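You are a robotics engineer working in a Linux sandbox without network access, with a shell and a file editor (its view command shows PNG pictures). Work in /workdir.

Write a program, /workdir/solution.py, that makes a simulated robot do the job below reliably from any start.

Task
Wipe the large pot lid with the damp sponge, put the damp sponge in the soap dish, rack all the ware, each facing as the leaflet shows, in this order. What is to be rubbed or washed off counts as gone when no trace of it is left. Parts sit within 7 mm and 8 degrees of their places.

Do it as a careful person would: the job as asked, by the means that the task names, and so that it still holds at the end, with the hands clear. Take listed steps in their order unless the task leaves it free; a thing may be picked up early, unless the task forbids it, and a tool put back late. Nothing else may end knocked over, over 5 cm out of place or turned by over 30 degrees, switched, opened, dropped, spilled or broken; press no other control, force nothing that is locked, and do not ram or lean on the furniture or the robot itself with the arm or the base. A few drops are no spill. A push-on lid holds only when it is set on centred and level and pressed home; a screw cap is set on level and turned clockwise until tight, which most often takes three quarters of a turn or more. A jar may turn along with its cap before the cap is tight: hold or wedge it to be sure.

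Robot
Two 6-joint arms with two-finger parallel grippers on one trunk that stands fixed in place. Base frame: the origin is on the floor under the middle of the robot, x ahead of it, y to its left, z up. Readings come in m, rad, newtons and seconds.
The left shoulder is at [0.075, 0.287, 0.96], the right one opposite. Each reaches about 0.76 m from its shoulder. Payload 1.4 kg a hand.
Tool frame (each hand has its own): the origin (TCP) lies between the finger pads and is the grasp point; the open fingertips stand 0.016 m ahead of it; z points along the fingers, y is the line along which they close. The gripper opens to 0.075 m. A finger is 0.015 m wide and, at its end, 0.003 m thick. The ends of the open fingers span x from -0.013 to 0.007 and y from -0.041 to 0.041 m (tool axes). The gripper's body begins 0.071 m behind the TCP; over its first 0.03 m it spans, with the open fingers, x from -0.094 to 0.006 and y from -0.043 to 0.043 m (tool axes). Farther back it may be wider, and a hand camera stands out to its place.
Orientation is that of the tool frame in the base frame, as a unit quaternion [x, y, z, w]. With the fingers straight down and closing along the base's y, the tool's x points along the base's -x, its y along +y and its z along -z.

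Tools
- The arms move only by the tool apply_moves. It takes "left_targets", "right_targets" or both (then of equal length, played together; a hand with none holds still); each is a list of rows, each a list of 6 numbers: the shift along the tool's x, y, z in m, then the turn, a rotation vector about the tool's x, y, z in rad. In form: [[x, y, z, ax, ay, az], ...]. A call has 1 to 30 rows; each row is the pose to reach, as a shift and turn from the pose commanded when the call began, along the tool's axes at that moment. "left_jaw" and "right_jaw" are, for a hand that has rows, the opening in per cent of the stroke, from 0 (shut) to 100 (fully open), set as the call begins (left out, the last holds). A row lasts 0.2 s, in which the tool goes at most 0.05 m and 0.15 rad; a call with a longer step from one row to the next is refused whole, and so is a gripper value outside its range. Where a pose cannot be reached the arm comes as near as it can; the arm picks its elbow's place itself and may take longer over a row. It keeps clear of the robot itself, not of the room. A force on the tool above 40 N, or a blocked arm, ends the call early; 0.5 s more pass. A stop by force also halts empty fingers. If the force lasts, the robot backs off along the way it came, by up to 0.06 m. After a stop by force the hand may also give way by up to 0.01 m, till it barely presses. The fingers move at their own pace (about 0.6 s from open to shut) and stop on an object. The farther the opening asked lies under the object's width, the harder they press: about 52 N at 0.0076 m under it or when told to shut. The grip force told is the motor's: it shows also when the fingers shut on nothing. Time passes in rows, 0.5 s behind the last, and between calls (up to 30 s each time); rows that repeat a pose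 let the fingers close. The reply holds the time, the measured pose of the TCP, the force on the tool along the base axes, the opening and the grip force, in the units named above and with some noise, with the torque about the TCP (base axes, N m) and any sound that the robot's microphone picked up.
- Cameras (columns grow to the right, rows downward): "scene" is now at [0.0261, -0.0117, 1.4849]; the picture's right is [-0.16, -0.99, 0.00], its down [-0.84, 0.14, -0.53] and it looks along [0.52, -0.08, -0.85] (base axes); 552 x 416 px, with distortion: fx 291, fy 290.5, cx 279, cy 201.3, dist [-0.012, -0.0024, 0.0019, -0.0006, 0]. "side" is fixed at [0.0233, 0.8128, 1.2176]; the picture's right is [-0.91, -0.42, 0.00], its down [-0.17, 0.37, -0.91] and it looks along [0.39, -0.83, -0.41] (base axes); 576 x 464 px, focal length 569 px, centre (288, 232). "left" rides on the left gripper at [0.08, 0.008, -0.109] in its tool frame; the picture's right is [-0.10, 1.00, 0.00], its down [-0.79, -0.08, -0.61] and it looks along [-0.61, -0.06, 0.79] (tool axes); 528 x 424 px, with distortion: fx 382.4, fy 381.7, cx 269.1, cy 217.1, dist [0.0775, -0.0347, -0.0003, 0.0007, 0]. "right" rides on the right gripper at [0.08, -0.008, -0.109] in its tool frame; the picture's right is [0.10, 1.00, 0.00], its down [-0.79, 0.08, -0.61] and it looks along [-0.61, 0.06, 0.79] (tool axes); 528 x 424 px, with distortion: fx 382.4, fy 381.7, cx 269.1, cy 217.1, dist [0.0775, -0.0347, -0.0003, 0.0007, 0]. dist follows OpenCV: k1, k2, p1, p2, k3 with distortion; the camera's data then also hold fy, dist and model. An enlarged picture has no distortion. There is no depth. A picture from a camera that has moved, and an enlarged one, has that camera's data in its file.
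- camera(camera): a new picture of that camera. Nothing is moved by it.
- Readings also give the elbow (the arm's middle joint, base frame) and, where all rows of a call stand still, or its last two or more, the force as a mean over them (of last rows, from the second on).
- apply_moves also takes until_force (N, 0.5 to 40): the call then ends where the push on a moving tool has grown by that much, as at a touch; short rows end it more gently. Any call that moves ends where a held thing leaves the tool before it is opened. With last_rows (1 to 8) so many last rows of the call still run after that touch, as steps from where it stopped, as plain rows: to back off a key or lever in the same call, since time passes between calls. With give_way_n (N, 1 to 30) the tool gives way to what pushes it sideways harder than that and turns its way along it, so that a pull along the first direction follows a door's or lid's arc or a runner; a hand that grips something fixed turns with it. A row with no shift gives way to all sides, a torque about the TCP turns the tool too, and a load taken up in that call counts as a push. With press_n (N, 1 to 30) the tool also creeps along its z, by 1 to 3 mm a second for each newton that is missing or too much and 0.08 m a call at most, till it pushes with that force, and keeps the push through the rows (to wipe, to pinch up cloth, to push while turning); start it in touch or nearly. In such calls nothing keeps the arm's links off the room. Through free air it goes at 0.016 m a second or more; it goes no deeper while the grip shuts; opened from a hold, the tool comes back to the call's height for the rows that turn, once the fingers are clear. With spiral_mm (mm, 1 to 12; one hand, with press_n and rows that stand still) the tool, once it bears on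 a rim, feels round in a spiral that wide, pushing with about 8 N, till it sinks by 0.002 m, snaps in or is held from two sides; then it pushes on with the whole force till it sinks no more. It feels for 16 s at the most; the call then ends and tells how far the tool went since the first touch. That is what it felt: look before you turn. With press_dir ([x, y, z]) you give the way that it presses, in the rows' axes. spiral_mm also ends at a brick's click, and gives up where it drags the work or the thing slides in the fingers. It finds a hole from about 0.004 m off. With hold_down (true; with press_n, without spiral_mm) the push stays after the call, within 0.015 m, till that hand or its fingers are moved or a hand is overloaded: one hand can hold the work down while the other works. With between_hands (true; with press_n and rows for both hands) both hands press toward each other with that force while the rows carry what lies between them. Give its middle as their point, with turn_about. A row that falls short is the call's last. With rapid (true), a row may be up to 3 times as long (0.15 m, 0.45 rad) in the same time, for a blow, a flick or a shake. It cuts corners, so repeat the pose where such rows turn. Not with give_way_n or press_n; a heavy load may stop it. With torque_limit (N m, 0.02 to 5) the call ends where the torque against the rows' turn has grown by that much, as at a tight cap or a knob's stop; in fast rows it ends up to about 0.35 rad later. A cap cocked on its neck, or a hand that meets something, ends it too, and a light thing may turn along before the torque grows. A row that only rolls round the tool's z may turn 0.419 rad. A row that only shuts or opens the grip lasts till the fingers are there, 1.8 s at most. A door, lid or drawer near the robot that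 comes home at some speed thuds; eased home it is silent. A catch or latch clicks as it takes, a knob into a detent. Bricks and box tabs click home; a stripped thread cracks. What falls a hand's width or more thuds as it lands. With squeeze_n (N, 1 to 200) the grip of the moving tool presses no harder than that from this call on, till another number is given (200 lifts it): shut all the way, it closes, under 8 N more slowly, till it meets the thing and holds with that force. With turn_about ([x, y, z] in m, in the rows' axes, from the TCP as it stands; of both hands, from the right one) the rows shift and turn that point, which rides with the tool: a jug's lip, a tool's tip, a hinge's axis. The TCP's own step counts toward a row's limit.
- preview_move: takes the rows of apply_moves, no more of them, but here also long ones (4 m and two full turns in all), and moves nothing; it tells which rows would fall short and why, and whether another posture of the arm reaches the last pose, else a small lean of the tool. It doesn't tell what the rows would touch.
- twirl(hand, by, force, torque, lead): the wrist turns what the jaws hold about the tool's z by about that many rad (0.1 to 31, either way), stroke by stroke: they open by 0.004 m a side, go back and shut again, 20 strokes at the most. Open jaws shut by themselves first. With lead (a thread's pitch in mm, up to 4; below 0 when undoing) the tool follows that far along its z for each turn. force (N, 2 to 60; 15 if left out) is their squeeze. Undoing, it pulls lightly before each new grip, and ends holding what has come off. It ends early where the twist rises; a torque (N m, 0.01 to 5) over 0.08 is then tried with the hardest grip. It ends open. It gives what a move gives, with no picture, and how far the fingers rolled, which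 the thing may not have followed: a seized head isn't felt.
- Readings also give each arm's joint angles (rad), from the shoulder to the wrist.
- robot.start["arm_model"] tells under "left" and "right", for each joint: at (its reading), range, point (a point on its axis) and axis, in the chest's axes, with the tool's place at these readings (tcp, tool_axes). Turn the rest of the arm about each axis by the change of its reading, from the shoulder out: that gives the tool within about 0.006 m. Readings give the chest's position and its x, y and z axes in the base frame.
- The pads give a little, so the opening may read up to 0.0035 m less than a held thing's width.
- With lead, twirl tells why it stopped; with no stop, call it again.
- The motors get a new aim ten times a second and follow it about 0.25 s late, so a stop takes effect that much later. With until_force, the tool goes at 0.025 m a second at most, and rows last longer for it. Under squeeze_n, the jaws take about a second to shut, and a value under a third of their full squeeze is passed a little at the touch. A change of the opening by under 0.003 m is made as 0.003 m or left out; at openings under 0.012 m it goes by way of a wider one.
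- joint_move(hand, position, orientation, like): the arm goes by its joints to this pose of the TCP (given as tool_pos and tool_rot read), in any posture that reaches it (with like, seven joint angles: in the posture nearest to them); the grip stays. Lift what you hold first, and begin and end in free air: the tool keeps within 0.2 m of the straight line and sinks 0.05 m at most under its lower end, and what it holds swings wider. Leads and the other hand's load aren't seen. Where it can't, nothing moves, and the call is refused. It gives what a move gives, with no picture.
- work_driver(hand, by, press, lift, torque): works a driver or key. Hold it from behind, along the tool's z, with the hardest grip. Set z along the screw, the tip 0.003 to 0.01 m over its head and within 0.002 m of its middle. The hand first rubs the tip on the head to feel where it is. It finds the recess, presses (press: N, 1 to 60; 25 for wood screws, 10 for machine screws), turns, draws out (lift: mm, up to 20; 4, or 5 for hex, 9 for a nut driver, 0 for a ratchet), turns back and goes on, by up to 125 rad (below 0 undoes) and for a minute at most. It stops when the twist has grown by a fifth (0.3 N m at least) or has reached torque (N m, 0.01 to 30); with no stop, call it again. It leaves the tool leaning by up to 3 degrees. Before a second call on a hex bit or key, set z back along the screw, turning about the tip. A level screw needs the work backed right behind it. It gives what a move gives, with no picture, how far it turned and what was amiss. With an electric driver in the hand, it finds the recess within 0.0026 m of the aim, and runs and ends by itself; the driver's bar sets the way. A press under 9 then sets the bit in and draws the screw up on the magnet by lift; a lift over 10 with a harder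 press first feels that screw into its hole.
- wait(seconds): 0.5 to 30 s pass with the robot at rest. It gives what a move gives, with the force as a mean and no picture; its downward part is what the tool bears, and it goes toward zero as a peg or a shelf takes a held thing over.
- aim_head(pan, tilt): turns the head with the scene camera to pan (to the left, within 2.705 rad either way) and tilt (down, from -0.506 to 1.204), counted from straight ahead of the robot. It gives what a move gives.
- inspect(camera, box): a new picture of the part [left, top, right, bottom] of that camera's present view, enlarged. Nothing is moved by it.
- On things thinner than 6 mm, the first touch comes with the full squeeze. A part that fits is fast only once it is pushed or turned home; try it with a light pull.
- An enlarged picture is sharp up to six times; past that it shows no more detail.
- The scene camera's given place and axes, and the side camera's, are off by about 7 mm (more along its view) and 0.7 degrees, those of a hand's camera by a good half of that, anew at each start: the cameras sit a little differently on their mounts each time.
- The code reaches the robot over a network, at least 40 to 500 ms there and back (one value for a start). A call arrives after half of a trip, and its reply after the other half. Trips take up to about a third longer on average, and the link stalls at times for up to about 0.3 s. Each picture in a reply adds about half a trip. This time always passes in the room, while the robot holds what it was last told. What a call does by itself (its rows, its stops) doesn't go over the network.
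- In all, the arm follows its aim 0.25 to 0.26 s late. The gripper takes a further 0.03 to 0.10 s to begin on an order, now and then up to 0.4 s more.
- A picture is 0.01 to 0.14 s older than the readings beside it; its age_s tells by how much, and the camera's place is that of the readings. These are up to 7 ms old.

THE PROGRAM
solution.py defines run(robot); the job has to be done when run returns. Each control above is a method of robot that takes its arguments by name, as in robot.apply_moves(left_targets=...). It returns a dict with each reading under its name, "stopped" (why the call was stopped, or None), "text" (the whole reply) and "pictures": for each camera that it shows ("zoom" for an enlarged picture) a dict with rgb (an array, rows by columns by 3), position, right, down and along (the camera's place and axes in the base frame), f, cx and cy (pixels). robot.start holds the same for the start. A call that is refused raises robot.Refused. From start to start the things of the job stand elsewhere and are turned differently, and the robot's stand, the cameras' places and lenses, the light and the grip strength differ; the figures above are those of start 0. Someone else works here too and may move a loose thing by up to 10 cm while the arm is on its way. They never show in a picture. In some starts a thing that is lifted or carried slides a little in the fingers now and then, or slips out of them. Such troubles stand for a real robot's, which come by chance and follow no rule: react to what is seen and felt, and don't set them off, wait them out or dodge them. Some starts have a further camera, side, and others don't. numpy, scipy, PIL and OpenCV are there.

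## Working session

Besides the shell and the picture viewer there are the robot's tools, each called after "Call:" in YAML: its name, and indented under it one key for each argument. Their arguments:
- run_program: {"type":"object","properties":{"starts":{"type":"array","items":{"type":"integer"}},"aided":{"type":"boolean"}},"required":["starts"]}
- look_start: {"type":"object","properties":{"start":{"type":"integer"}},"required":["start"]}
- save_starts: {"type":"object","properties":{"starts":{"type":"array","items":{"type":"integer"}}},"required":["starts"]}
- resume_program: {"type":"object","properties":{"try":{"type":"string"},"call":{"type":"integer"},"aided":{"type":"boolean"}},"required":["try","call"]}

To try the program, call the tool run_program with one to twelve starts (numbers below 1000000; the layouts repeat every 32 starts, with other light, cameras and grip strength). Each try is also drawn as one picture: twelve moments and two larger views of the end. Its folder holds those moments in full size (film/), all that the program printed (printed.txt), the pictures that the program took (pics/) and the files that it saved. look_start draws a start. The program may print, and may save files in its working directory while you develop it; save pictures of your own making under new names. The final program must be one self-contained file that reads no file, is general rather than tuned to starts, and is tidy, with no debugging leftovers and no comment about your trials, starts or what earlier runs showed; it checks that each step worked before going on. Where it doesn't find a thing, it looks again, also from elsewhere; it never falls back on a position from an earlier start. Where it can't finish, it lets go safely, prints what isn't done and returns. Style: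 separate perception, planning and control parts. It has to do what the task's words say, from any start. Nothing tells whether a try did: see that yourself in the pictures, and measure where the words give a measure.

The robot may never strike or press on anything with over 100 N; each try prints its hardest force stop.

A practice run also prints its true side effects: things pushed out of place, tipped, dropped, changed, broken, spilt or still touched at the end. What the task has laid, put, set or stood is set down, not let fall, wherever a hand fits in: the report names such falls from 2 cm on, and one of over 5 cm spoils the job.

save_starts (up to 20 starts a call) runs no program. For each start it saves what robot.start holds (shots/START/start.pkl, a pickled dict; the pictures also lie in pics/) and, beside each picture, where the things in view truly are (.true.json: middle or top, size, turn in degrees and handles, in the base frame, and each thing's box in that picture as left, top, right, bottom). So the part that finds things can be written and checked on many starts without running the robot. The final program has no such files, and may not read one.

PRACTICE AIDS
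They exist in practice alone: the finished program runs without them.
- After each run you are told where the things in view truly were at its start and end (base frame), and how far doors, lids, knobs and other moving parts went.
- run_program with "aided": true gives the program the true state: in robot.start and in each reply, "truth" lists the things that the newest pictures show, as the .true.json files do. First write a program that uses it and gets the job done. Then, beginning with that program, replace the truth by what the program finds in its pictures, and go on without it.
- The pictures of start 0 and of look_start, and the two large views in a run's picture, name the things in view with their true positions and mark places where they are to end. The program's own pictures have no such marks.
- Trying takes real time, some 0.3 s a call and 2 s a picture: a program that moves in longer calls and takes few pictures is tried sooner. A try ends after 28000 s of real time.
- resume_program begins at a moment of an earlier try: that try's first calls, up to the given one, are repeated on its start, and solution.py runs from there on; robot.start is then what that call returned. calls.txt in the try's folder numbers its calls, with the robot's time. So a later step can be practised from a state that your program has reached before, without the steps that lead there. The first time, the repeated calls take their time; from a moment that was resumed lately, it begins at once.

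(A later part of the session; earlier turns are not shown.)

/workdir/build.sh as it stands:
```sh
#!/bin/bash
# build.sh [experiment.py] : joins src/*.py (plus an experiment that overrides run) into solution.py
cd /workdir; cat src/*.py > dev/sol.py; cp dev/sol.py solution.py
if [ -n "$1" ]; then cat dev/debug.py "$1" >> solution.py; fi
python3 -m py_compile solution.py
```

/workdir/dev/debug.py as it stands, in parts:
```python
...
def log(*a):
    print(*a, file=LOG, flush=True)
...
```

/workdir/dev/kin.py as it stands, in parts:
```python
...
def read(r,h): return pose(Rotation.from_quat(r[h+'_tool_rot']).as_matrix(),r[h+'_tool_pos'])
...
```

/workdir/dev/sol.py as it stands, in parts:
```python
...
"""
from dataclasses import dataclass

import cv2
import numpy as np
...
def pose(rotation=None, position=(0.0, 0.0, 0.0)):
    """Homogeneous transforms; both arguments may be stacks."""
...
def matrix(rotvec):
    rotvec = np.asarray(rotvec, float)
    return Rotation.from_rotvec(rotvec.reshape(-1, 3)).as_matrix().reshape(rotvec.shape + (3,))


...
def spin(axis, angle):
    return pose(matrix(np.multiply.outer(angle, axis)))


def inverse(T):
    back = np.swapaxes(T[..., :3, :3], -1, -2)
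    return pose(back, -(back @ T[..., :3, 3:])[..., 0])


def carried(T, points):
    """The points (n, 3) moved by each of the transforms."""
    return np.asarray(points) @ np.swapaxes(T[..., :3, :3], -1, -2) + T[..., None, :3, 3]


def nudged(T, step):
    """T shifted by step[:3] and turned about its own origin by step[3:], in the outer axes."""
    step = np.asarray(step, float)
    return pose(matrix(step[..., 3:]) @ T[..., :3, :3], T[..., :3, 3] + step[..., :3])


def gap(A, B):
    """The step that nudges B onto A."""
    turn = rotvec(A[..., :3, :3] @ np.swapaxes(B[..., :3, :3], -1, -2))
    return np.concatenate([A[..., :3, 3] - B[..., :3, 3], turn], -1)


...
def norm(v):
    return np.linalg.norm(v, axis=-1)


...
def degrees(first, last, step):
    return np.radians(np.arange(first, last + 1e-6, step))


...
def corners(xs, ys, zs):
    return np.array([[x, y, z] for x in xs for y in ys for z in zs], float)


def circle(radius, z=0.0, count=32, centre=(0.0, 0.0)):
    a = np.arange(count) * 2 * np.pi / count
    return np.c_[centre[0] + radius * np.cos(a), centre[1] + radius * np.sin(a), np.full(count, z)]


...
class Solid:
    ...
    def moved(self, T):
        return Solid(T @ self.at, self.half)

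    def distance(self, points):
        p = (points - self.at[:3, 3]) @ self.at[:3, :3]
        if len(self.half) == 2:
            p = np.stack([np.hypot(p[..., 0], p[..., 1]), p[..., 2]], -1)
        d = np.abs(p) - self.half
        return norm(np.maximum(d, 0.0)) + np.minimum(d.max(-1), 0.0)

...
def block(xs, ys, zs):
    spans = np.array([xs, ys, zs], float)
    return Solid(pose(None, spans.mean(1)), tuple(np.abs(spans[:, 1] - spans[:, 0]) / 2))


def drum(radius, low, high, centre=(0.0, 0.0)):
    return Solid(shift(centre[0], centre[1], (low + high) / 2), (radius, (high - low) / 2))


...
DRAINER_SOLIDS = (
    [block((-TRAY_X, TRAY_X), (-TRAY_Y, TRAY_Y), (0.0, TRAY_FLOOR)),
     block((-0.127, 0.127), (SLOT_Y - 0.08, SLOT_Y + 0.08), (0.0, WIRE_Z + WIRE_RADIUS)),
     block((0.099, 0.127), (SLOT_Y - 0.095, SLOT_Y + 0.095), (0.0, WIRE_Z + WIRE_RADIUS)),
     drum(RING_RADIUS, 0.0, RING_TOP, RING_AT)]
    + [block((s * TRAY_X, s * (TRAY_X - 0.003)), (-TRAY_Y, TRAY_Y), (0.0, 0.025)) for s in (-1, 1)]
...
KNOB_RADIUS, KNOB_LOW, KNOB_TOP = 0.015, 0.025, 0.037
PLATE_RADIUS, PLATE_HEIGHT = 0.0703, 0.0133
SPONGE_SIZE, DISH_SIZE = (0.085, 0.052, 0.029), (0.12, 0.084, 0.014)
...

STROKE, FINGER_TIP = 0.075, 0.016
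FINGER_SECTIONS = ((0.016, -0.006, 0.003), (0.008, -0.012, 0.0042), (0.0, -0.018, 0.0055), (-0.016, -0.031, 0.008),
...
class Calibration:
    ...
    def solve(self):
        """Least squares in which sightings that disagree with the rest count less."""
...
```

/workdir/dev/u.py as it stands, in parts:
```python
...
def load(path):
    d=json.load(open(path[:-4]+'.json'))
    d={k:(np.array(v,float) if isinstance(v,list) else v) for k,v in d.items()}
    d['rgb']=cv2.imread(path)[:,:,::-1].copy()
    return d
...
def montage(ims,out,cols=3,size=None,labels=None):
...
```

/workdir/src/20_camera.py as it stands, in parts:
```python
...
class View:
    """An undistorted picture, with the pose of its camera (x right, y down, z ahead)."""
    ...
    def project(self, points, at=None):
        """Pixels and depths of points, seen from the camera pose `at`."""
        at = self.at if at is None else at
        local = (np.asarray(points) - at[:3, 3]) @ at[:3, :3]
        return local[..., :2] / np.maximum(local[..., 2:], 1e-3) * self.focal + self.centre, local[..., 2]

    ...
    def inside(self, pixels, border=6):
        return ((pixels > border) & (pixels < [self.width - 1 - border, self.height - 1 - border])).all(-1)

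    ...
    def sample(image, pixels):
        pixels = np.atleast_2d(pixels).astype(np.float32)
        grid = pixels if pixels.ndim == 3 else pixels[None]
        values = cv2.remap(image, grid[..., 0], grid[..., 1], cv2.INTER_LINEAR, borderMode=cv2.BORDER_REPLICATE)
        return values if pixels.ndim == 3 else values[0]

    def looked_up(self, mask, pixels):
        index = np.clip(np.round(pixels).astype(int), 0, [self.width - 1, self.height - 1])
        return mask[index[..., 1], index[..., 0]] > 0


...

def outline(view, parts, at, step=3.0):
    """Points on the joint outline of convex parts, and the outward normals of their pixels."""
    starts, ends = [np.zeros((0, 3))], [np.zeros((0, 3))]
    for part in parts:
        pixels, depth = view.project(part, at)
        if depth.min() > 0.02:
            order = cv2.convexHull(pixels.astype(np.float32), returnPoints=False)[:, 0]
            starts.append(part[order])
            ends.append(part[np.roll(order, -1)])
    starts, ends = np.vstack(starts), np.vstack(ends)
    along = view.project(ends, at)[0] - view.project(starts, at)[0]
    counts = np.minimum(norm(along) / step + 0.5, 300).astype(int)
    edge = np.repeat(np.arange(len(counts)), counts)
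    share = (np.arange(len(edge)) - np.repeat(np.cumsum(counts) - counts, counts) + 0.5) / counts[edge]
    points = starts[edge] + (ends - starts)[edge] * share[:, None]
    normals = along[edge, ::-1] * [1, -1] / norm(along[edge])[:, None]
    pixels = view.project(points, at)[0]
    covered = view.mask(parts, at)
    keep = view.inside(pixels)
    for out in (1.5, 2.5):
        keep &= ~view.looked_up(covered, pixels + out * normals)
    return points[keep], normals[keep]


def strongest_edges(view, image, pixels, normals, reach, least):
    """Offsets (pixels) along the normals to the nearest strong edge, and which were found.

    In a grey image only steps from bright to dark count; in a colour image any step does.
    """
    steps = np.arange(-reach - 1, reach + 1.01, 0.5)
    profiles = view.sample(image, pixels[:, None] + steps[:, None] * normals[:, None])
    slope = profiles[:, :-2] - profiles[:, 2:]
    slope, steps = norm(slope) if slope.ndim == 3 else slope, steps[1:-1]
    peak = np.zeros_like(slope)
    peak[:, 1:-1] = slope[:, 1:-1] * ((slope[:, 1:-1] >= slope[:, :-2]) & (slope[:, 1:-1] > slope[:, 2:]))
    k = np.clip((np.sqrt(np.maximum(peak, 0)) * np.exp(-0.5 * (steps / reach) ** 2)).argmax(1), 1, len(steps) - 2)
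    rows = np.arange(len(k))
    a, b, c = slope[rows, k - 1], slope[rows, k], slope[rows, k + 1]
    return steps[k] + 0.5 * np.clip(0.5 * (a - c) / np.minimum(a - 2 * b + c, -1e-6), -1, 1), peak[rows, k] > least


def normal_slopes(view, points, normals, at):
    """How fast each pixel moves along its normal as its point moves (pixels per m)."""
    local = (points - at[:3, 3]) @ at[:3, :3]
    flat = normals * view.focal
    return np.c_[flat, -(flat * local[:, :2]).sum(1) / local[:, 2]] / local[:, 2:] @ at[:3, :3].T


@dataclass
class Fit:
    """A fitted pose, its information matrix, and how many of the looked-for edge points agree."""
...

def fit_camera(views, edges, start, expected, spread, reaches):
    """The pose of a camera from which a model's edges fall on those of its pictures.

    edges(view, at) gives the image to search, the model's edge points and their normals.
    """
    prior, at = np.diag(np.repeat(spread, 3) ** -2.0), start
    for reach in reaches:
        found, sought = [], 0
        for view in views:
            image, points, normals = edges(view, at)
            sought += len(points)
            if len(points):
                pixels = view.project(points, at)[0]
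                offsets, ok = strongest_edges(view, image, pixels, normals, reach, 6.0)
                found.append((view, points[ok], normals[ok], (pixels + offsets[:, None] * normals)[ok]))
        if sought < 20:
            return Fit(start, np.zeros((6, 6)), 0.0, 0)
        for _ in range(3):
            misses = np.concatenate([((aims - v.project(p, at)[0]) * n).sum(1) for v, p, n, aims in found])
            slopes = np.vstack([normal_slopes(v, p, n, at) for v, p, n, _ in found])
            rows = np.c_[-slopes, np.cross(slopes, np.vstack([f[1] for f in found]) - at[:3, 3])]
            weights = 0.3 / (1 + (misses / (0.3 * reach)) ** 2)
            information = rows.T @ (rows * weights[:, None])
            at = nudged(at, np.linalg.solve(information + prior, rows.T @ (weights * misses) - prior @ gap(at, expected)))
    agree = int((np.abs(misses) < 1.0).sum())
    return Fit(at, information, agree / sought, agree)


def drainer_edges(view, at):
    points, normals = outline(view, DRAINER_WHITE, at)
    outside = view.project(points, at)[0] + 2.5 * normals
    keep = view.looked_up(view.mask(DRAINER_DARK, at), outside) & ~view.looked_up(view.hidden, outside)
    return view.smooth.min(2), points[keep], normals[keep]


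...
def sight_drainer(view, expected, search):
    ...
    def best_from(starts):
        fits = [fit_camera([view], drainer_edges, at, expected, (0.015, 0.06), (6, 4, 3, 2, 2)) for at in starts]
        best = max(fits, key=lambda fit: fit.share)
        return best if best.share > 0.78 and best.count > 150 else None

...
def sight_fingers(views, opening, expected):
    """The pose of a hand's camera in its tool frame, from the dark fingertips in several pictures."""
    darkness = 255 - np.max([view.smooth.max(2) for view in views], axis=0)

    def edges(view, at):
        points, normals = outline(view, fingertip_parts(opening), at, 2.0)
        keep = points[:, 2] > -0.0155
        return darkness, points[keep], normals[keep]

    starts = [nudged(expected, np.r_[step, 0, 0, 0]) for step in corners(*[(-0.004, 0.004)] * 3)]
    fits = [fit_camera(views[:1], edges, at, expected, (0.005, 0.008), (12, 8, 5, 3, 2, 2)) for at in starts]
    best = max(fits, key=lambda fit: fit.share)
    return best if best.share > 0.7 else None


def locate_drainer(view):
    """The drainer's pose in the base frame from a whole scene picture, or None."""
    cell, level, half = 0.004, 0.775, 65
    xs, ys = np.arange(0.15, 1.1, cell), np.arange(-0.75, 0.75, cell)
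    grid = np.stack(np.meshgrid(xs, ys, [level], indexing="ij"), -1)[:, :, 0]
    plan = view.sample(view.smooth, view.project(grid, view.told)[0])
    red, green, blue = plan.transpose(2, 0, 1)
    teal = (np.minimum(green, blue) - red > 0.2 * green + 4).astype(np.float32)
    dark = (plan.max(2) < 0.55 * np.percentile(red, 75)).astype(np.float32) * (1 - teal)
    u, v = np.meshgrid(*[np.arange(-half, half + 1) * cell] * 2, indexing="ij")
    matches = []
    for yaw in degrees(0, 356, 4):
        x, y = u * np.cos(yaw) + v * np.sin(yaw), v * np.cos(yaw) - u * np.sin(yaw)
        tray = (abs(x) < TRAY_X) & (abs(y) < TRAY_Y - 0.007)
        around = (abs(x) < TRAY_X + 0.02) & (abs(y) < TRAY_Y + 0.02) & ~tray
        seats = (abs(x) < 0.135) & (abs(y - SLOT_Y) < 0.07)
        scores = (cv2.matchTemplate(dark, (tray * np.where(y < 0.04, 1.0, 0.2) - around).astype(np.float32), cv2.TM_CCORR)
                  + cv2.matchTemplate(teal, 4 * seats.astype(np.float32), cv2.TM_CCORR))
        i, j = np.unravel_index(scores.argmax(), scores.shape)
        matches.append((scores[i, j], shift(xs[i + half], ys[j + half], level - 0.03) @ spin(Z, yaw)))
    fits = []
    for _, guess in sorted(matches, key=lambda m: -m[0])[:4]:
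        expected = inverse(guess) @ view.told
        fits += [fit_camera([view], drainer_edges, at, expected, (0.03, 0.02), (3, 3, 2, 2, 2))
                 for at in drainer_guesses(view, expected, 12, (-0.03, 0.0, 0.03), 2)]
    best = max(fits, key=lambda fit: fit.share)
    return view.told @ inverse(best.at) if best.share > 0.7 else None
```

View /workdir/pics/m.png

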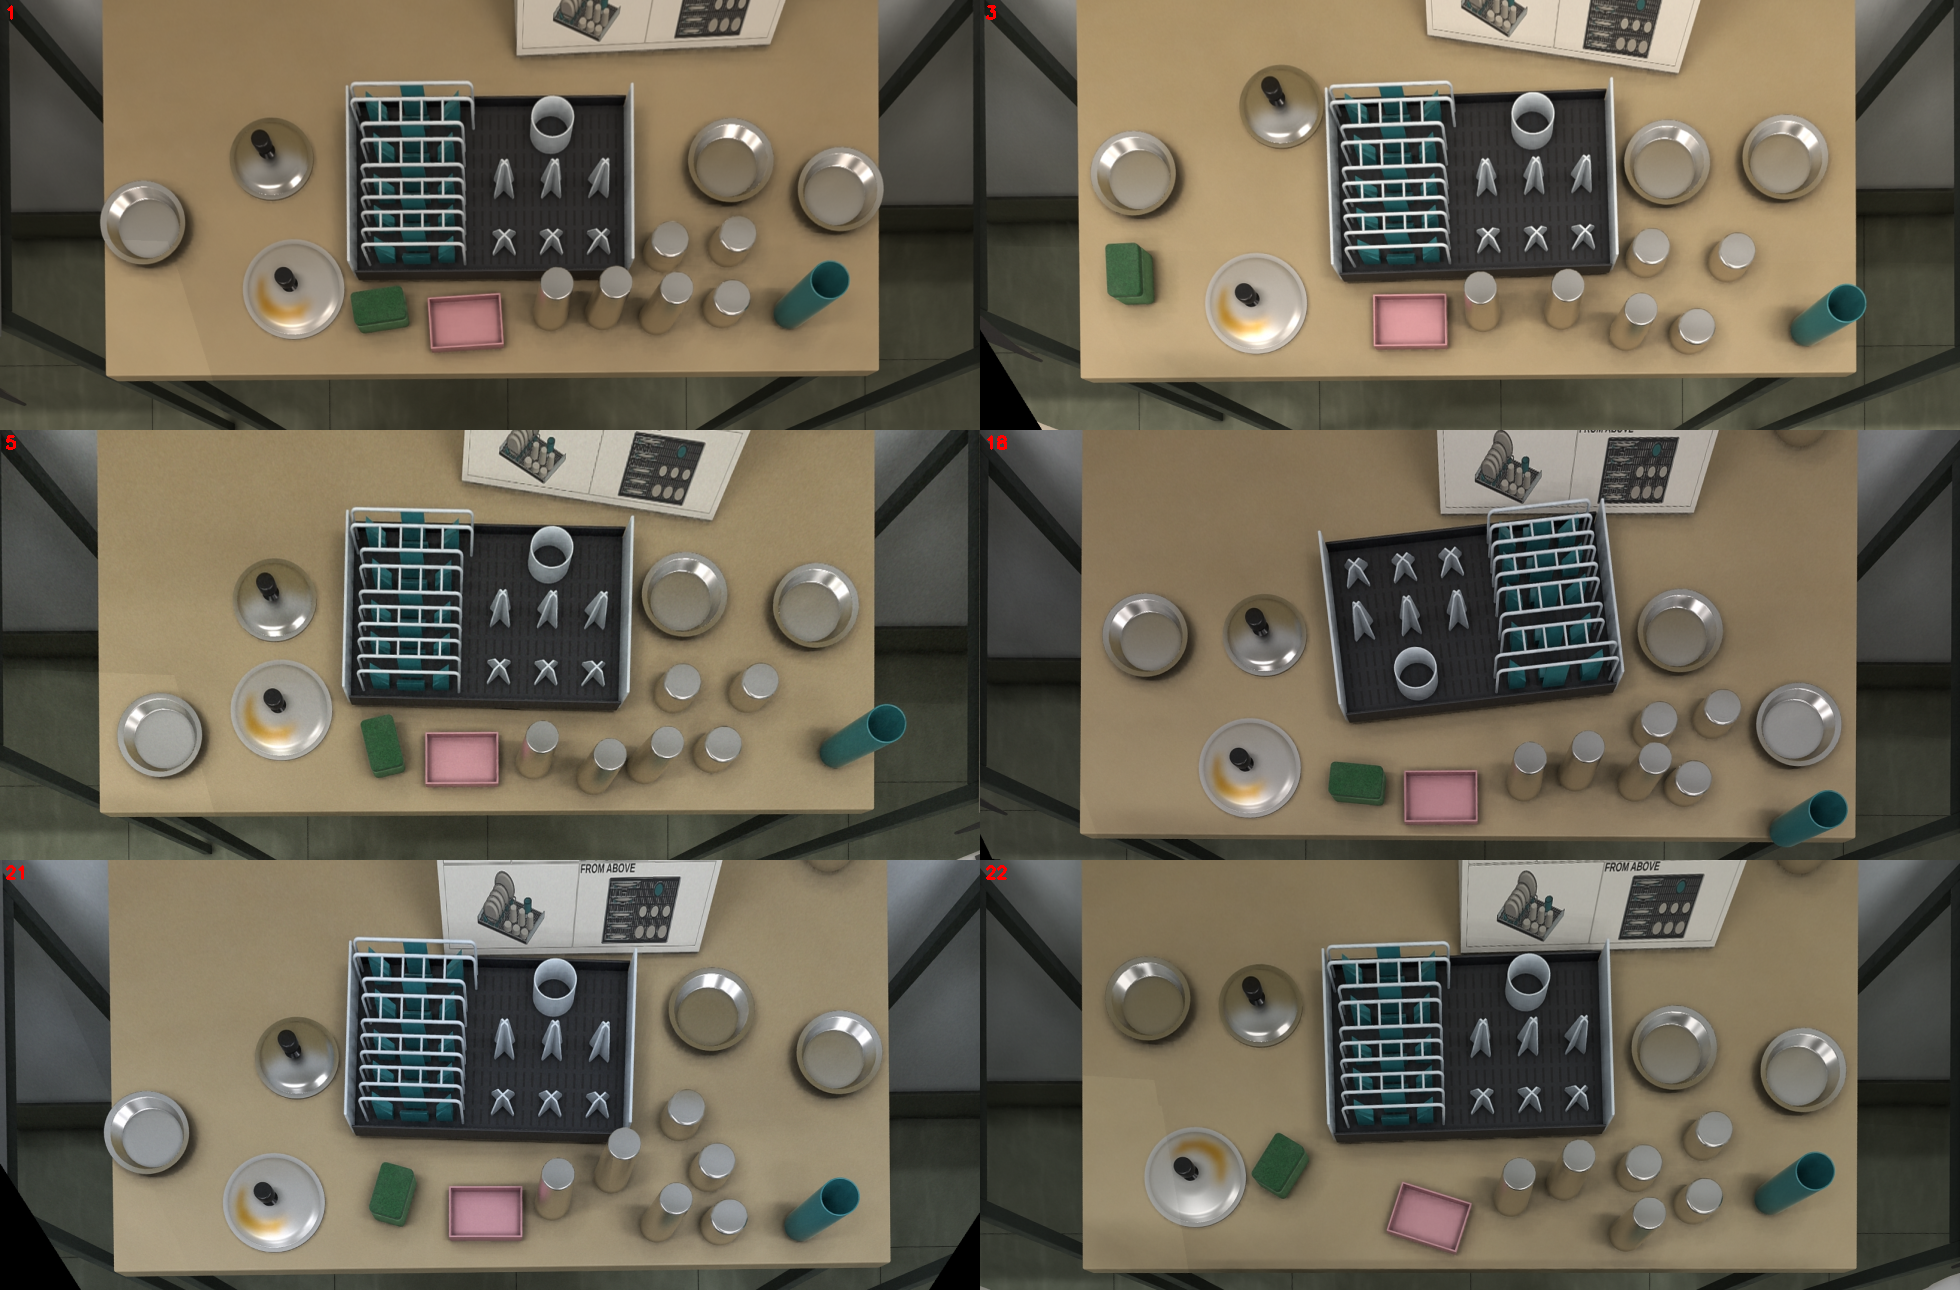

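```bash
cd /workdir; python3 - <<'E'
p='src/10_models.py'; s=open(p).read()
old=s[s.index("@dataclass\nclass Kind"):s.index("STROKE, FINGER_TIP")]
new='''@dataclass(eq=False)
class Kind:
    """A sort of thing; its frame is on the table under its middle, as it lies at the start.

    solids: its bulk.  parts: convex bodies that give its outline.  lines: closed edges
    that show within the outline from above.  tint: the name of its colour, at the height `height`.
    """
    name: str
    count: int
    radius: float
    height: float
    tint: str
    solids: list
    parts: list
    lines: list
    round: bool = True


def turned(*profile):
    return np.vstack([circle(radius, z, 48) for radius, z in profile])


def oblong(x, y, z, corner):
    ring = circle(corner, z, 16)
    return ring + np.sign(circle(1.0, 0.0, 16) @ matrix(0.01 * Z).T) * [x / 2 - corner, y / 2 - corner, 0.0]


def lid_kind(name, radius):
    solids = [drum(radius, 0.0, 0.003), drum(radius - 0.015, 0.0, 0.01), drum(radius * 0.55, 0.0, 0.015),
              drum(KNOB_RADIUS, 0.0, KNOB_TOP)]
    parts = [turned((radius, 0.0012)), turned((radius - 0.008, 0.0012), (0.55 * radius, 0.011), (0.015, 0.0155)),
             turned((KNOB_RADIUS, KNOB_LOW), (KNOB_RADIUS, KNOB_TOP))]
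    return Kind(name, 1, radius, KNOB_TOP, "black", solids, parts, [turned((radius - 0.008, 0.0012))])


def cup_kind(name, count, foot, top, height, tint):
    solids = [drum(foot, 0.0, height / 2), drum((foot + 2 * top) / 3, 0.0, height)]
    return Kind(name, count, max(foot, top), height, tint, solids, [turned((foot, 0.0), (top, height))], [turned((top, height))])


def box_kind(name, size, corner, tint):
    x, y, z = size
    return Kind(name, 1, np.hypot(x, y) / 2, z, tint, [block((-x / 2, x / 2), (-y / 2, y / 2), (0.0, z))],
                [np.vstack([oblong(x, y, 0.0, corner), oblong(x, y, z, corner)])], [oblong(x, y, z, corner)], False)


LARGE_LID, SMALL_LID = lid_kind("large lid", 0.085), lid_kind("small lid", 0.07)
PLATE = Kind("plate", 3, PLATE_RADIUS, PLATE_HEIGHT, "any",
             [drum(0.055, 0.0, PLATE_HEIGHT), drum(PLATE_RADIUS, 0.01, PLATE_HEIGHT)],
             [turned((PLATE_RADIUS, 0.0127)), turned((0.05, 0.0), (0.061, 0.0127))],
             [turned((0.061, PLATE_HEIGHT)), turned((0.0495, 0.0012))])
TUMBLER = cup_kind("tumbler", 3, 0.029, 0.025, 0.082, "steel")
BOWL = cup_kind("bowl", 3, 0.032, 0.029, 0.032, "steel")
CADDY = cup_kind("cutlery cup", 1, 0.028, 0.029, 0.088, "teal")
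SPONGE, DISH = box_kind("sponge", SPONGE_SIZE, 0.007, "green"), box_kind("soap dish", DISH_SIZE, 0.001, "pink")
KINDS = (SPONGE, DISH, LARGE_LID, SMALL_LID, PLATE, TUMBLER, BOWL, CADDY)


@dataclass(eq=False)
class Thing:
    """A thing and its pose in the world; `done` once it has been seen in its final place."""
    kind: Kind
    at: np.ndarray
    done: bool = False

    @property
    def solids(self):
        return [solid.moved(self.at) for solid in self.kind.solids]

    @property
    def parts(self):
        return [carried(self.at, part) for part in self.kind.parts]


'''
open(p,'w').write(s.replace(old,new))

p='src/20_camera.py'; s=open(p).read()
old=s[s.index("def outline(view"):s.index("def strongest_edges")]
new='''def along_loops(view, loops, at, step):
    """Points every few pixels along closed lines, and the normals of their pixels."""
    starts = np.vstack([np.zeros((0, 3))] + loops)
    ends = np.vstack([np.zeros((0, 3))] + [np.roll(loop, -1, axis=0) for loop in loops])
    along = view.project(ends, at)[0] - view.project(starts, at)[0]
    lengths = np.clip(norm(along), 1e-6, 900.0)
    way = np.arange(step / 2, lengths.sum(), step)
    edge = np.searchsorted(np.cumsum(lengths), way).clip(0, len(lengths) - 1)
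    share = 1 - (np.cumsum(lengths)[edge] - way) / lengths[edge]
    points = starts[edge] + (ends - starts)[edge] * share[:, None]
    normals = along[edge, ::-1] * [1, -1] / np.maximum(norm(along[edge]), 1e-6)[:, None]
    pixels, depth = view.project(points, at)
    keep = view.inside(pixels) & (depth > 0.02)
    return points[keep], normals[keep]


def outline(view, parts, at, step=3.0):
    """Points on the joint outline of convex parts, and the outward normals of their pixels."""
    loops = []
    for part in parts:
        pixels, depth = view.project(part, at)
        if depth.min() > 0.02:
            loops.append(part[cv2.convexHull(pixels.astype(np.float32), returnPoints=False)[:, 0]])
    points, normals = along_loops(view, loops, at, step)
    pixels, covered = view.project(points, at)[0], view.mask(parts, at)
    keep = ~view.looked_up(covered, pixels + 1.5 * normals) & ~view.looked_up(covered, pixels + 2.5 * normals)
    return points[keep], normals[keep]


'''
s=s.replace(old,new)
old=s[s.index("def fit_camera("):s.index("def drainer_edges")]
new='''def fit_pose(view, edges, start, expected, spread, reaches, of_camera=False):
    """The pose of a model at which its edges fall on those of a picture; or that of the camera to the model.

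    edges(view, at) gives the image to search, the model's edge points and their normals.
    spread tells how far the pose may well lie from `expected` (three shifts, three turns).
    """
    prior, fitted = np.diag(np.repeat(spread, 6 // len(spread)) ** -2.0), start

    def camera():
        return fitted if of_camera else inverse(fitted) @ view.at

    for reach in reaches:
        image, points, normals = edges(view, camera())
        sought = len(points)
        if sought < 20:
            return Fit(start, np.zeros((6, 6)), 0.0, 0)
        pixels = view.project(points, camera())[0]
        offsets, found = strongest_edges(view, image, pixels, normals, reach, 5.0)
        points, normals, aims = points[found], normals[found], (pixels + offsets[:, None] * normals)[found]
        for _ in range(3):
            misses = ((aims - view.project(points, camera())[0]) * normals).sum(1)
            slopes = normal_slopes(view, points, normals, camera())
            if of_camera:
                rows = np.c_[-slopes, np.cross(slopes, points - fitted[:3, 3])]
            else:
                rows = np.c_[slopes @ fitted[:3, :3].T, np.cross(points, slopes) @ fitted[:3, :3].T]
            weights = 0.3 / (1 + (misses / (0.3 * reach)) ** 2)
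            information = rows.T @ (rows * weights[:, None])
            step = np.linalg.solve(information + prior, rows.T @ (weights * misses) - prior @ gap(fitted, expected))
            fitted = nudged(fitted, step)
    agree = int((np.abs(misses) < 0.5 * reaches[-1]).sum())
    return Fit(fitted, information, agree / sought, agree)


'''
s=s.replace(old,new)
s=s.replace("fit_camera([view], drainer_edges, at, expected, (0.015, 0.06), (6, 4, 3, 2, 2))","fit_pose(view, drainer_edges, at, expected, (0.015, 0.06), (6, 4, 3, 2, 2), True)")
s=s.replace("fit_camera(views[:1], edges, at, expected, (0.005, 0.008), (12, 8, 5, 3, 2, 2))","fit_pose(views[0], edges, at, expected, (0.005, 0.008), (12, 8, 5, 3, 2, 2), True)")
s=s.replace("fit_camera([view], drainer_edges, at, expected, (0.03, 0.02), (3, 3, 2, 2, 2))","fit_pose(view, drainer_edges, at, expected, (0.03, 0.02), (3, 3, 2, 2, 2), True)")
s=s.replace('''    def looked_up(self''','''    @cached_property
    def grain(self):
        """The direction of the edge at each pixel, as (cos, sin) of twice its angle; short where it is faint."""
        tone = np.log(self.smooth + 15)
        dx, dy = cv2.Sobel(tone, -1, 1, 0, scale=0.125), cv2.Sobel(tone, -1, 0, 1, scale=0.125)
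        xx, xy, yy = (dx * dx).sum(2), (dx * dy).sum(2), (dy * dy).sum(2)
        grain = np.dstack([xx - yy, 2 * xy]) / (xx + yy + 0.02 ** 2)[..., None]
        return cv2.GaussianBlur(grain, (0, 0), 1.0) * (self.hidden == 0)[..., None]

    def looked_up(self''')
open(p,'w').write(s)
p='src/00_geometry.py'; s=open(p).read()
s=s.replace("from dataclasses import dataclass\n","from dataclasses import dataclass\nfrom functools import cached_property\n")
open(p,'w').write(s)
E
cat > src/30_things.py <<'E'
# ======================================================================================
# Perception: the things
# ======================================================================================

ON_TABLE = (0.02, 0.02, 0.003, 0.01, 0.01, 0.3)  # how freely a lying thing's pose is fitted


def thing_edges(kind, step=3.0):
    """The edge model of a kind of thing, for fit_pose."""
    def edges(view, at):
        found = [outline(view, kind.parts, at, step)]
        if kind.tint == "black" and at[2, 3] > 0:
            found.append(outline(view, kind.parts[-1:], at, step / 2))
        if at[2, 3] > kind.height + 0.25 * norm(at[:2, 3]) or len(kind.lines) == 1 and at[2, 3] > kind.height:
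            found.append(along_loops(view, kind.lines, at, step))
        points, normals = (np.vstack(column) for column in zip(*found))
        keep = ~view.looked_up(view.hidden, view.project(points, at)[0])
        return view.smooth, points[keep], normals[keep]
    return edges


def edge_scores(view, kind, at, shifts):
    """How well a thing's edges match the picture (0 to 1) when its pose `at` is shifted by each of `shifts`."""
    _, points, normals = thing_edges(kind)(view, inverse(at) @ view.at)
    if len(points) < 20:
        return np.zeros(len(shifts))
    pick = np.linspace(0, len(points) - 1, 90).astype(int)
    (nx, ny), points = normals[pick].T, carried(at, points[pick])
    grain = view.sample(view.grain, view.project(points + shifts[:, None])[0])
    return (grain[..., 0] @ (nx * nx - ny * ny) + grain[..., 1] @ (2 * nx * ny)) / len(pick)


def tints(view):
    """Masks of the colours that things have, judged against the colour of the table."""
    tone = np.log(cv2.GaussianBlur(view.smooth, (0, 0), 1.5) + 5)
    warm = (tone[..., 0] - tone[..., 2] > 0.2) & (tone[..., 0] > np.percentile(tone[..., 0], 50))
    red, green, blue = (tone - np.median(tone[warm], axis=0)).transpose(2, 0, 1)
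    return {"any": np.ones_like(warm), "black": np.maximum(red + 0.4, blue) < -0.6, "steel": blue - red > 0.15,
            "green": (green - red > 0.45) & (green - blue > 0.15), "teal": (blue - red > 0.9) & (green - red > 0.55),
            "pink": (red - green > 0.12) & (blue - green > 0.1), "yellow": red - blue > 0.12}


def sightings(view, kind, spots, tint=None):
    """The best matches (score, pose) of a kind of thing lying at one of these spots."""
    if tint is not None:
        pixels = view.project(spots + kind.height * Z)[0]
        spots = spots[view.looked_up(tint, pixels) & view.inside(pixels)]
    cells, cell_of = np.unique(np.floor(spots / 0.06), axis=0, return_inverse=True)
    matches = []
    for cell in range(len(cells)):
        here = spots[cell_of == cell]
        for yaw in [0.0] if kind.round else degrees(-90, 84, 6):
            scores = edge_scores(view, kind, pose(None, here.mean(0)) @ spin(Z, yaw), here - here.mean(0))
            matches.append((scores.max(), pose(None, here[scores.argmax()]) @ spin(Z, yaw)))
    found = []
    for score, at in sorted(matches, key=lambda match: -match[0]):
        if score > 0.2 and len(found) < 2 * kind.count + 2 and all(norm(at[:3, 3] - old[:3, 3]) > 0.015 for _, old in found):
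            at = fit_pose(view, thing_edges(kind), at, at, (0.01, 0.01, 1e-4, 1e-3, 1e-3, 0.1), (3, 2, 2)).at
            found.append((edge_scores(view, kind, at, np.zeros((1, 3)))[0], at))
    return found


def find_things(view, drainer, wanted):
    """The things that lie on the table around the drainer; `wanted` tells how many of each kind at most."""
    spots = drainer[:3, 3] + corners(np.arange(-0.36, 0.2, 0.0025), np.arange(-0.66, 0.66, 0.0025), (0.0,))
    spots = spots[DRAINER_SOLIDS[0].moved(drainer).distance(spots) > 0.02]
    colours = tints(view)
    matches = [(score, Thing(kind, at)) for kind in wanted if wanted[kind]
               for score, at in sightings(view, kind, spots, colours[kind.tint])]
    things, covered = [], np.zeros_like(view.hidden)
    for score, thing in sorted(matches, key=lambda match: -match[0]):
        mask = view.mask(thing.parts)
        thing.score = score
        if (score > 0.3 and sum(old.kind is thing.kind for old in things) < wanted[thing.kind]
                and (mask & covered).sum() < 0.45 * mask.sum()):
            things.append(thing)
            covered |= mask
    return things, matches


E
./build.sh; cd dev; cat > t16.py <<'E'
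from sol import *
from u import montage
import pickle,time,sys
M=pickle.load(open('mos.pkl','rb'));ims=[];S=[int(x) for x in sys.argv[1:]] or range(32);out={}
def draw(im,v,t,col=(0,0,255)):
    at=inverse(t.at)@v.at;_,p,n=thing_edges(t.kind)(v,at)
    for u in v.project(p,at)[0]: cv2.circle(im,(int(u[0]*16),int(u[1]*16)),8,col,-1,cv2.LINE_AA,4)
for s in S:
    D,pic,hid=M[s];v=View(pic);v.hidden=hid
    t=time.time();things,matches=find_things(v,D,{k:k.count for k in KINDS});t=time.time()-t
    o=''
    for k in KINDS:
        o+=' | '+k.name[:3]+' '+' '.join('%.2f'%x.score for x in things if x.kind is k)+' (%.2f)'%max([0]+[x.score for _,x in matches if x.kind is k and x not in things])
    print(s,len(things),'%.1fs'%t,o)
    out[s]=(D,[(x.kind.name,x.at) for x in things])
    im=v.rgb[:,:,::-1].copy()
    for x in things: draw(im,v,x)
    ims.append(im[100:680,140:1500])
montage(ims[:2],'/workdir/pics/m.png',1)
if len(S)==32: pickle.dump(out,open('layouts.pkl','wb'))
E
python3 t16.py 18 21
```

```text
18 14 1.8s  | spo 0.79 (0.25) | soa 0.88 (0.44) | lar 0.77 (0.30) | sma 0.71 (0.45) | pla 0.83 0.78 0.76 (0.54) | tum 0.75 0.72 0.67 (0.63) | bow 0.79 0.78 0.71 (0.79) | cut 0.90 (0.33)
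21 14 1.7s  | spo 0.53 (0.40) | soa 0.89 (0.38) | lar 0.78 (0.33) | sma 0.69 (0.43) | pla 0.80 0.77 0.70 (0.56) | tum 0.72 0.72 0.71 (0.64) | bow 0.80 0.80 0.73 (0.79) | cut 0.90 (0.36)
```

View /workdir/pics/m.png

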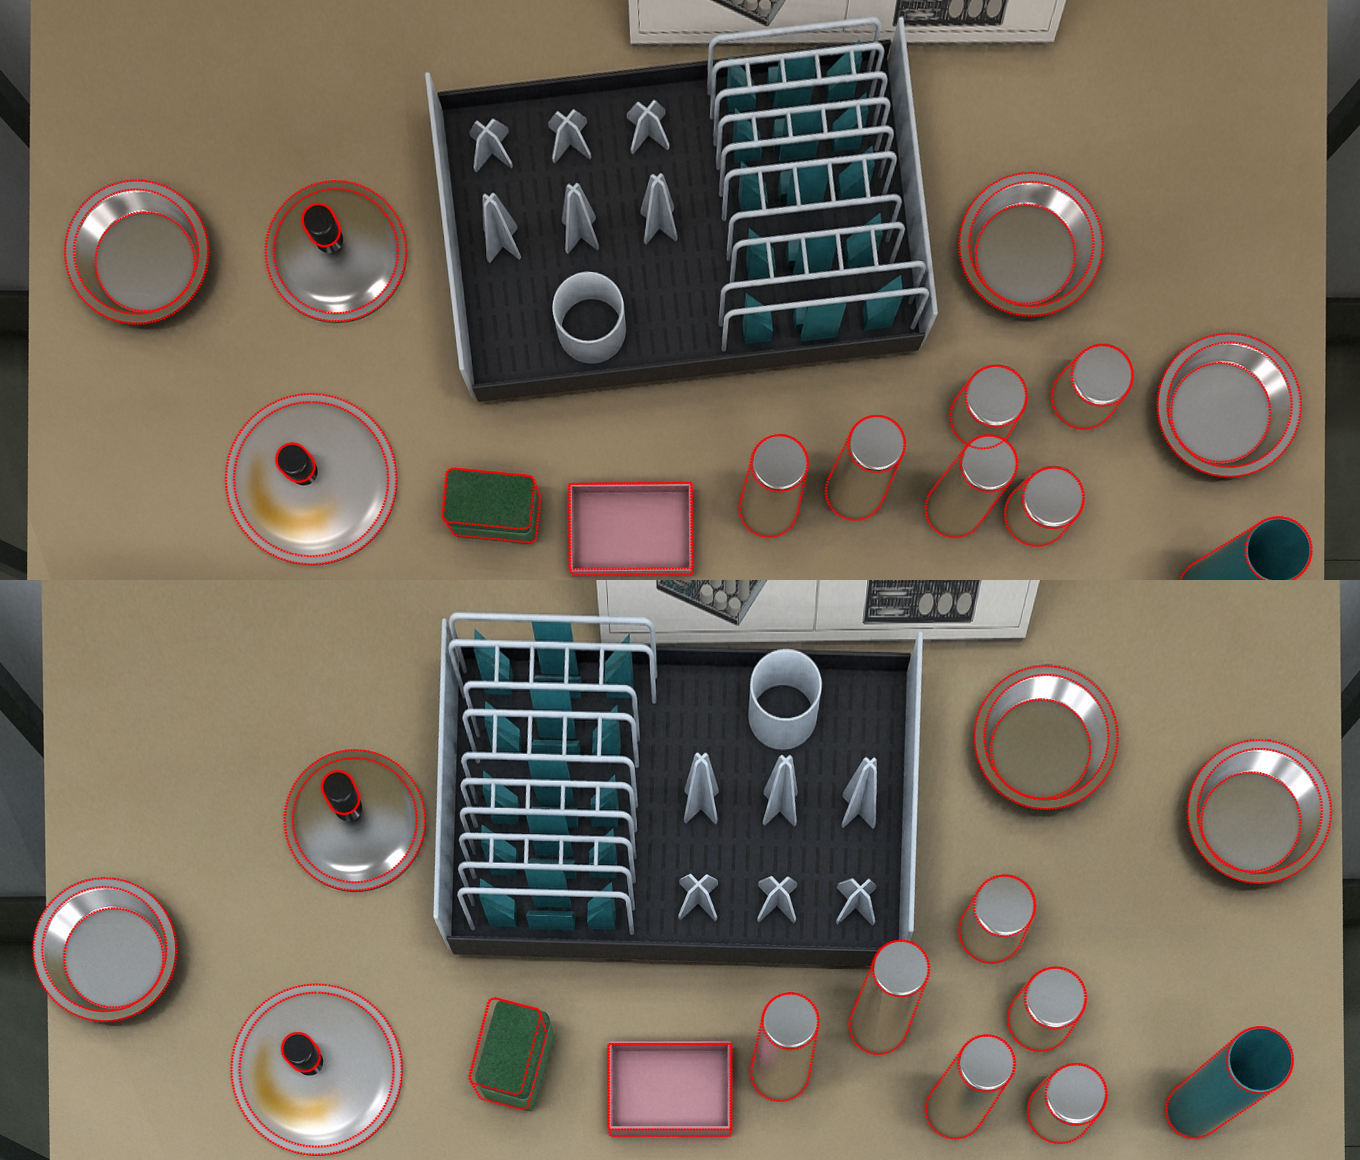

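```bash
cd /workdir/dev; python3 t16.py; cat > t17.py <<'E'
from sol import *
import pickle,sol
from scipy.optimize import minimize
M=pickle.load(open('mos.pkl','rb'));L=pickle.load(open('layouts.pkl','rb'))
V={s:View(M[s][1]) for s in range(0,32)}
def total(kind,name,S):
    sc=[]
    for s in S:
        for n,at in L[s][1]:
            if n==name:
                v=V[s];at=fit_pose(v,thing_edges(kind),at,at,(0.01,0.01,1e-4,1e-3,1e-3,0.1),(3,2)).at
                sc.append(edge_scores(v,kind,at,np.zeros((1,3)))[0])
    return np.mean(np.sort(sc)[len(sc)//3:])
def opt(name,mk,x0,S):
    x=np.array(x0,float);b=total(mk(x/1000),name,S);print(name,x,b)
    for st in (1.5,0.7,0.35):
        imp=True
        while imp:
            imp=False
            for i in range(len(x)):
                for sg in (1,-1):
                    y=x.copy();y[i]+=sg*st;c=total(mk(y/1000),name,S)
                    if c>b+1e-3: x,b,imp=y,c,True;break
    print(name,x,b)
opt('sponge',lambda x:box_kind('s',x[:3],x[3],'green'),[85,52,29,7],range(32))
opt('soap dish',lambda x:box_kind('s',x[:3],0.001,'green'),[120,84,14],range(0,32,3))
opt('tumbler',lambda x:cup_kind('s',3,*x,'steel'),[29,25,82],range(0,32,3))
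opt('bowl',lambda x:cup_kind('s',3,*x,'steel'),[32,29,32],range(0,32,3))
opt('cutlery cup',lambda x:cup_kind('s',3,*x,'steel'),[28,29,88],range(0,32,2))
E
python3 t17.py
```

```text
0 14 1.8s  | spo 0.72 (0.38) | soa 0.89 (0.49) | lar 0.80 (0.33) | sma 0.73 (0.48) | pla 0.85 0.82 0.75 (0.59) | tum 0.76 0.74 0.69 (0.68) | bow 0.80 0.79 0.76 (0.80) | cut 0.90 (0.36)
1 14 1.9s  | spo 0.69 (0.35) | soa 0.87 (0.65) | lar 0.78 (0.39) | sma 0.69 (0.47) | pla 0.81 0.80 0.74 (0.59) | tum 0.76 0.73 0.70 (0.67) | bow 0.79 0.75 0.72 (0.81) | cut 0.90 (0.25)
2 14 1.7s  | spo 0.68 (0.38) | soa 0.89 (0.57) | lar 0.79 (0.30) | sma 0.71 (0.45) | pla 0.82 0.79 0.76 (0.59) | tum 0.75 0.69 0.68 (0.64) | bow 0.81 0.78 0.68 (0.79) | cut 0.91 (0.26)
3 13 1.8s  | spo  (0.00) | soa 0.90 (0.40) | lar 0.78 (0.34) | sma 0.71 (0.43) | pla 0.82 0.81 0.77 (0.63) | tum 0.76 0.74 0.72 (0.64) | bow 0.81 0.80 0.80 (0.80) | cut 0.89 (0.23)
4 14 1.8s  | spo 0.73 (0.39) | soa 0.85 (0.39) | lar 0.79 (0.29) | sma 0.68 (0.50) | pla 0.84 0.76 0.67 (0.52) | tum 0.73 0.70 0.67 (0.64) | bow 0.72 0.72 0.69 (0.80) | cut 0.90 (0.42)
5 14 1.8s  | spo 0.54 (0.46) | soa 0.85 (0.41) | lar 0.76 (0.28) | sma 0.68 (0.45) | pla 0.80 0.77 0.72 (0.52) | tum 0.70 0.68 0.63 (0.62) | bow 0.77 0.74 0.74 (0.78) | cut 0.86 (0.38)
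6 14 1.7s  | spo 0.86 (0.37) | soa 0.89 (0.46) | lar 0.78 (0.30) | sma 0.74 (0.45) | pla 0.78 0.74 0.71 (0.57) | tum 0.74 0.72 0.69 (0.65) | bow 0.79 0.78 0.70 (0.80) | cut 0.89 (0.25)
7 14 1.8s  | spo 0.74 (0.33) | soa 0.89 (0.39) | lar 0.79 (0.30) | sma 0.70 (0.47) | pla 0.82 0.80 0.70 (0.61) | tum 0.78 0.74 0.72 (0.64) | bow 0.82 0.81 0.80 (0.79) | cut 0.91 (0.27)
8 14 1.7s  | spo 0.48 (0.33) | soa 0.89 (0.39) | lar 0.80 (0.37) | sma 0.72 (0.48) | pla 0.85 0.83 0.77 (0.56) | tum 0.76 0.72 0.72 (0.63) | bow 0.82 0.80 0.79 (0.79) | cut 0.89 (0.30)
9 14 1.8s  | spo 0.80 (0.39) | soa 0.89 (0.38) | lar 0.79 (0.31) | sma 0.66 (0.45) | pla 0.80 0.79 0.74 (0.57) | tum 0.72 0.71 0.70 (0.64) | bow 0.80 0.78 0.75 (0.79) | cut 0.88 (0.36)
10 14 1.8s  | spo 0.80 (0.38) | soa 0.85 (0.52) | lar 0.80 (0.29) | sma 0.68 (0.47) | pla 0.81 0.81 0.71 (0.57) | tum 0.77 0.76 0.70 (0.65) | bow 0.79 0.72 0.72 (0.81) | cut 0.89 (0.34)
11 14 1.8s  | spo 0.79 (0.32) | soa 0.89 (0.42) | lar 0.80 (0.31) | sma 0.69 (0.50) | pla 0.82 0.81 0.75 (0.56) | tum 0.76 0.73 0.67 (0.65) | bow 0.78 0.76 0.73 (0.82) | cut 0.89 (0.27)
12 14 1.8s  | spo 0.59 (0.28) | soa 0.88 (0.28) | lar 0.79 (0.33) | sma 0.72 (0.48) | pla 0.84 0.77 0.76 (0.60) | tum 0.76 0.76 0.71 (0.63) | bow 0.82 0.81 0.80 (0.80) | cut 0.88 (0.35)
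13 14 1.8s  | spo 0.81 (0.30) | soa 0.88 (0.39) | lar 0.79 (0.34) | sma 0.70 (0.45) | pla 0.82 0.81 0.79 (0.59) | tum 0.77 0.75 0.71 (0.64) | bow 0.80 0.80 0.76 (0.80) | cut 0.88 (0.25)
14 14 1.8s  | spo 0.83 (0.25) | soa 0.88 (0.49) | lar 0.78 (0.29) | sma 0.69 (0.45) | pla 0.83 0.81 0.76 (0.57) | tum 0.75 0.72 0.70 (0.67) | bow 0.79 0.75 0.74 (0.81) | cut 0.89 (0.29)
15 14 1.9s  | spo 0.78 (0.27) | soa 0.90 (0.39) | lar 0.77 (0.35) | sma 0.72 (0.44) | pla 0.79 0.78 0.72 (0.55) | tum 0.74 0.70 0.65 (0.63) | bow 0.80 0.80 0.75 (0.79) | cut 0.88 (0.26)
16 14 1.8s  | spo 0.55 (0.35) | soa 0.89 (0.46) | lar 0.79 (0.31) | sma 0.71 (0.46) | pla 0.81 0.74 0.73 (0.57) | tum 0.75 0.73 0.71 (0.65) | bow 0.77 0.77 0.73 (0.80) | cut 0.90 (0.26)
17 14 1.9s  | spo 0.83 (0.29) | soa 0.90 (0.41) | lar 0.81 (0.35) | sma 0.73 (0.47) | pla 0.84 0.78 0.76 (0.56) | tum 0.73 0.70 0.69 (0.65) | bow 0.82 0.79 0.79 (0.80) | cut 0.91 (0.26)
18 14 1.8s  | spo 0.79 (0.25) | soa 0.88 (0.44) | lar 0.77 (0.30) | sma 0.71 (0.45) | pla 0.83 0.78 0.76 (0.54) | tum 0.75 0.72 0.67 (0.63) | bow 0.79 0.78 0.71 (0.79) | cut 0.90 (0.33)
19 14 1.8s  | spo 0.53 (0.41) | soa 0.90 (0.52) | lar 0.80 (0.30) | sma 0.72 (0.47) | pla 0.81 0.80 0.80 (0.58) | tum 0.75 0.74 0.72 (0.65) | bow 0.81 0.76 0.74 (0.79) | cut 0.88 (0.27)
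20 14 1.9s  | spo 0.77 (0.29) | soa 0.90 (0.46) | lar 0.77 (0.30) | sma 0.68 (0.46) | pla 0.85 0.80 0.71 (0.56) | tum 0.73 0.70 0.66 (0.63) | bow 0.82 0.79 0.75 (0.78) | cut 0.90 (0.25)
21 14 1.8s  | spo 0.53 (0.40) | soa 0.89 (0.38) | lar 0.78 (0.33) | sma 0.69 (0.43) | pla 0.80 0.77 0.70 (0.56) | tum 0.72 0.72 0.71 (0.64) | bow 0.80 0.80 0.73 (0.79) | cut 0.90 (0.36)
22 14 1.8s  | spo 0.54 (0.30) | soa 0.87 (0.36) | lar 0.76 (0.30) | sma 0.71 (0.46) | pla 0.81 0.77 0.68 (0.57) | tum 0.74 0.69 0.65 (0.65) | bow 0.78 0.78 0.75 (0.79) | cut 0.90 (0.29)
23 14 1.8s  | spo 0.81 (0.29) | soa 0.89 (0.44) | lar 0.79 (0.35) | sma 0.70 (0.47) | pla 0.74 0.72 0.69 (0.54) | tum 0.72 0.70 0.69 (0.65) | bow 0.79 0.79 0.76 (0.80) | cut 0.89 (0.42)
24 14 1.8s  | spo 0.73 (0.37) | soa 0.87 (0.58) | lar 0.78 (0.29) | sma 0.68 (0.43) | pla 0.80 0.76 0.73 (0.54) | tum 0.73 0.69 0.67 (0.64) | bow 0.78 0.75 0.75 (0.79) | cut 0.89 (0.40)
25 14 1.9s  | spo 0.81 (0.34) | soa 0.89 (0.43) | lar 0.82 (0.30) | sma 0.72 (0.48) | pla 0.84 0.76 0.76 (0.57) | tum 0.78 0.76 0.73 (0.66) | bow 0.83 0.79 0.79 (0.80) | cut 0.90 (0.41)
26 14 1.8s  | spo 0.74 (0.28) | soa 0.88 (0.51) | lar 0.80 (0.30) | sma 0.67 (0.46) | pla 0.81 0.79 0.74 (0.53) | tum 0.75 0.68 0.66 (0.62) | bow 0.80 0.77 0.76 (0.78) | cut 0.90 (0.26)
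27 14 1.9s  | spo 0.79 (0.37) | soa 0.86 (0.51) | lar 0.77 (0.30) | sma 0.70 (0.45) | pla 0.81 0.80 0.78 (0.58) | tum 0.73 0.71 0.67 (0.64) | bow 0.79 0.78 0.76 (0.78) | cut 0.88 (0.25)
28 14 1.9s  | spo 0.79 (0.34) | soa 0.88 (0.41) | lar 0.81 (0.32) | sma 0.70 (0.51) | pla 0.86 0.82 0.81 (0.59) | tum 0.79 0.75 0.73 (0.67) | bow 0.80 0.80 0.73 (0.80) | cut 0.87 (0.46)
29 14 1.9s  | spo 0.73 (0.30) | soa 0.90 (0.48) | lar 0.78 (0.42) | sma 0.69 (0.45) | pla 0.81 0.75 0.73 (0.56) | tum 0.72 0.72 0.70 (0.65) | bow 0.77 0.75 0.75 (0.79) | cut 0.90 (0.40)
30 14 1.9s  | spo 0.61 (0.27) | soa 0.87 (0.48) | lar 0.77 (0.29) | sma 0.69 (0.43) | pla 0.81 0.81 0.74 (0.54) | tum 0.74 0.73 0.68 (0.63) | bow 0.77 0.74 0.70 (0.78) | cut 0.89 (0.25)
31 14 1.8s  | spo 0.80 (0.29) | soa 0.84 (0.45) | lar 0.80 (0.32) | sma 0.72 (0.48) | pla 0.85 0.81 0.72 (0.59) | tum 0.76 0.71 0.70 (0.64) | bow 0.82 0.78 0.74 (0.79) | cut 0.89 (0.17)
sponge [85. 52. 29.  7.] 0.8040793592067405
sponge [85.35 55.7  27.5   9.2 ] 0.8827759799000428
soap dish [120.  84.  14.] 0.8896602672074205
soap dish [118.5  85.5  16.2] 0.9021170966480359
tumbler [29. 25. 82.] 0.7325879487046247
tumbler [27.85 24.2  79.8 ] 0.7852092946241324
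bowl [32. 29. 32.] 0.7941368972983437
bowl [30.85 28.65 30.5 ] 0.8144052578253999
cutlery cup [28. 29. 88.] 0.8979017708913889
cutlery cup [26.5 27.5 89.5] 0.9359548094361522
```

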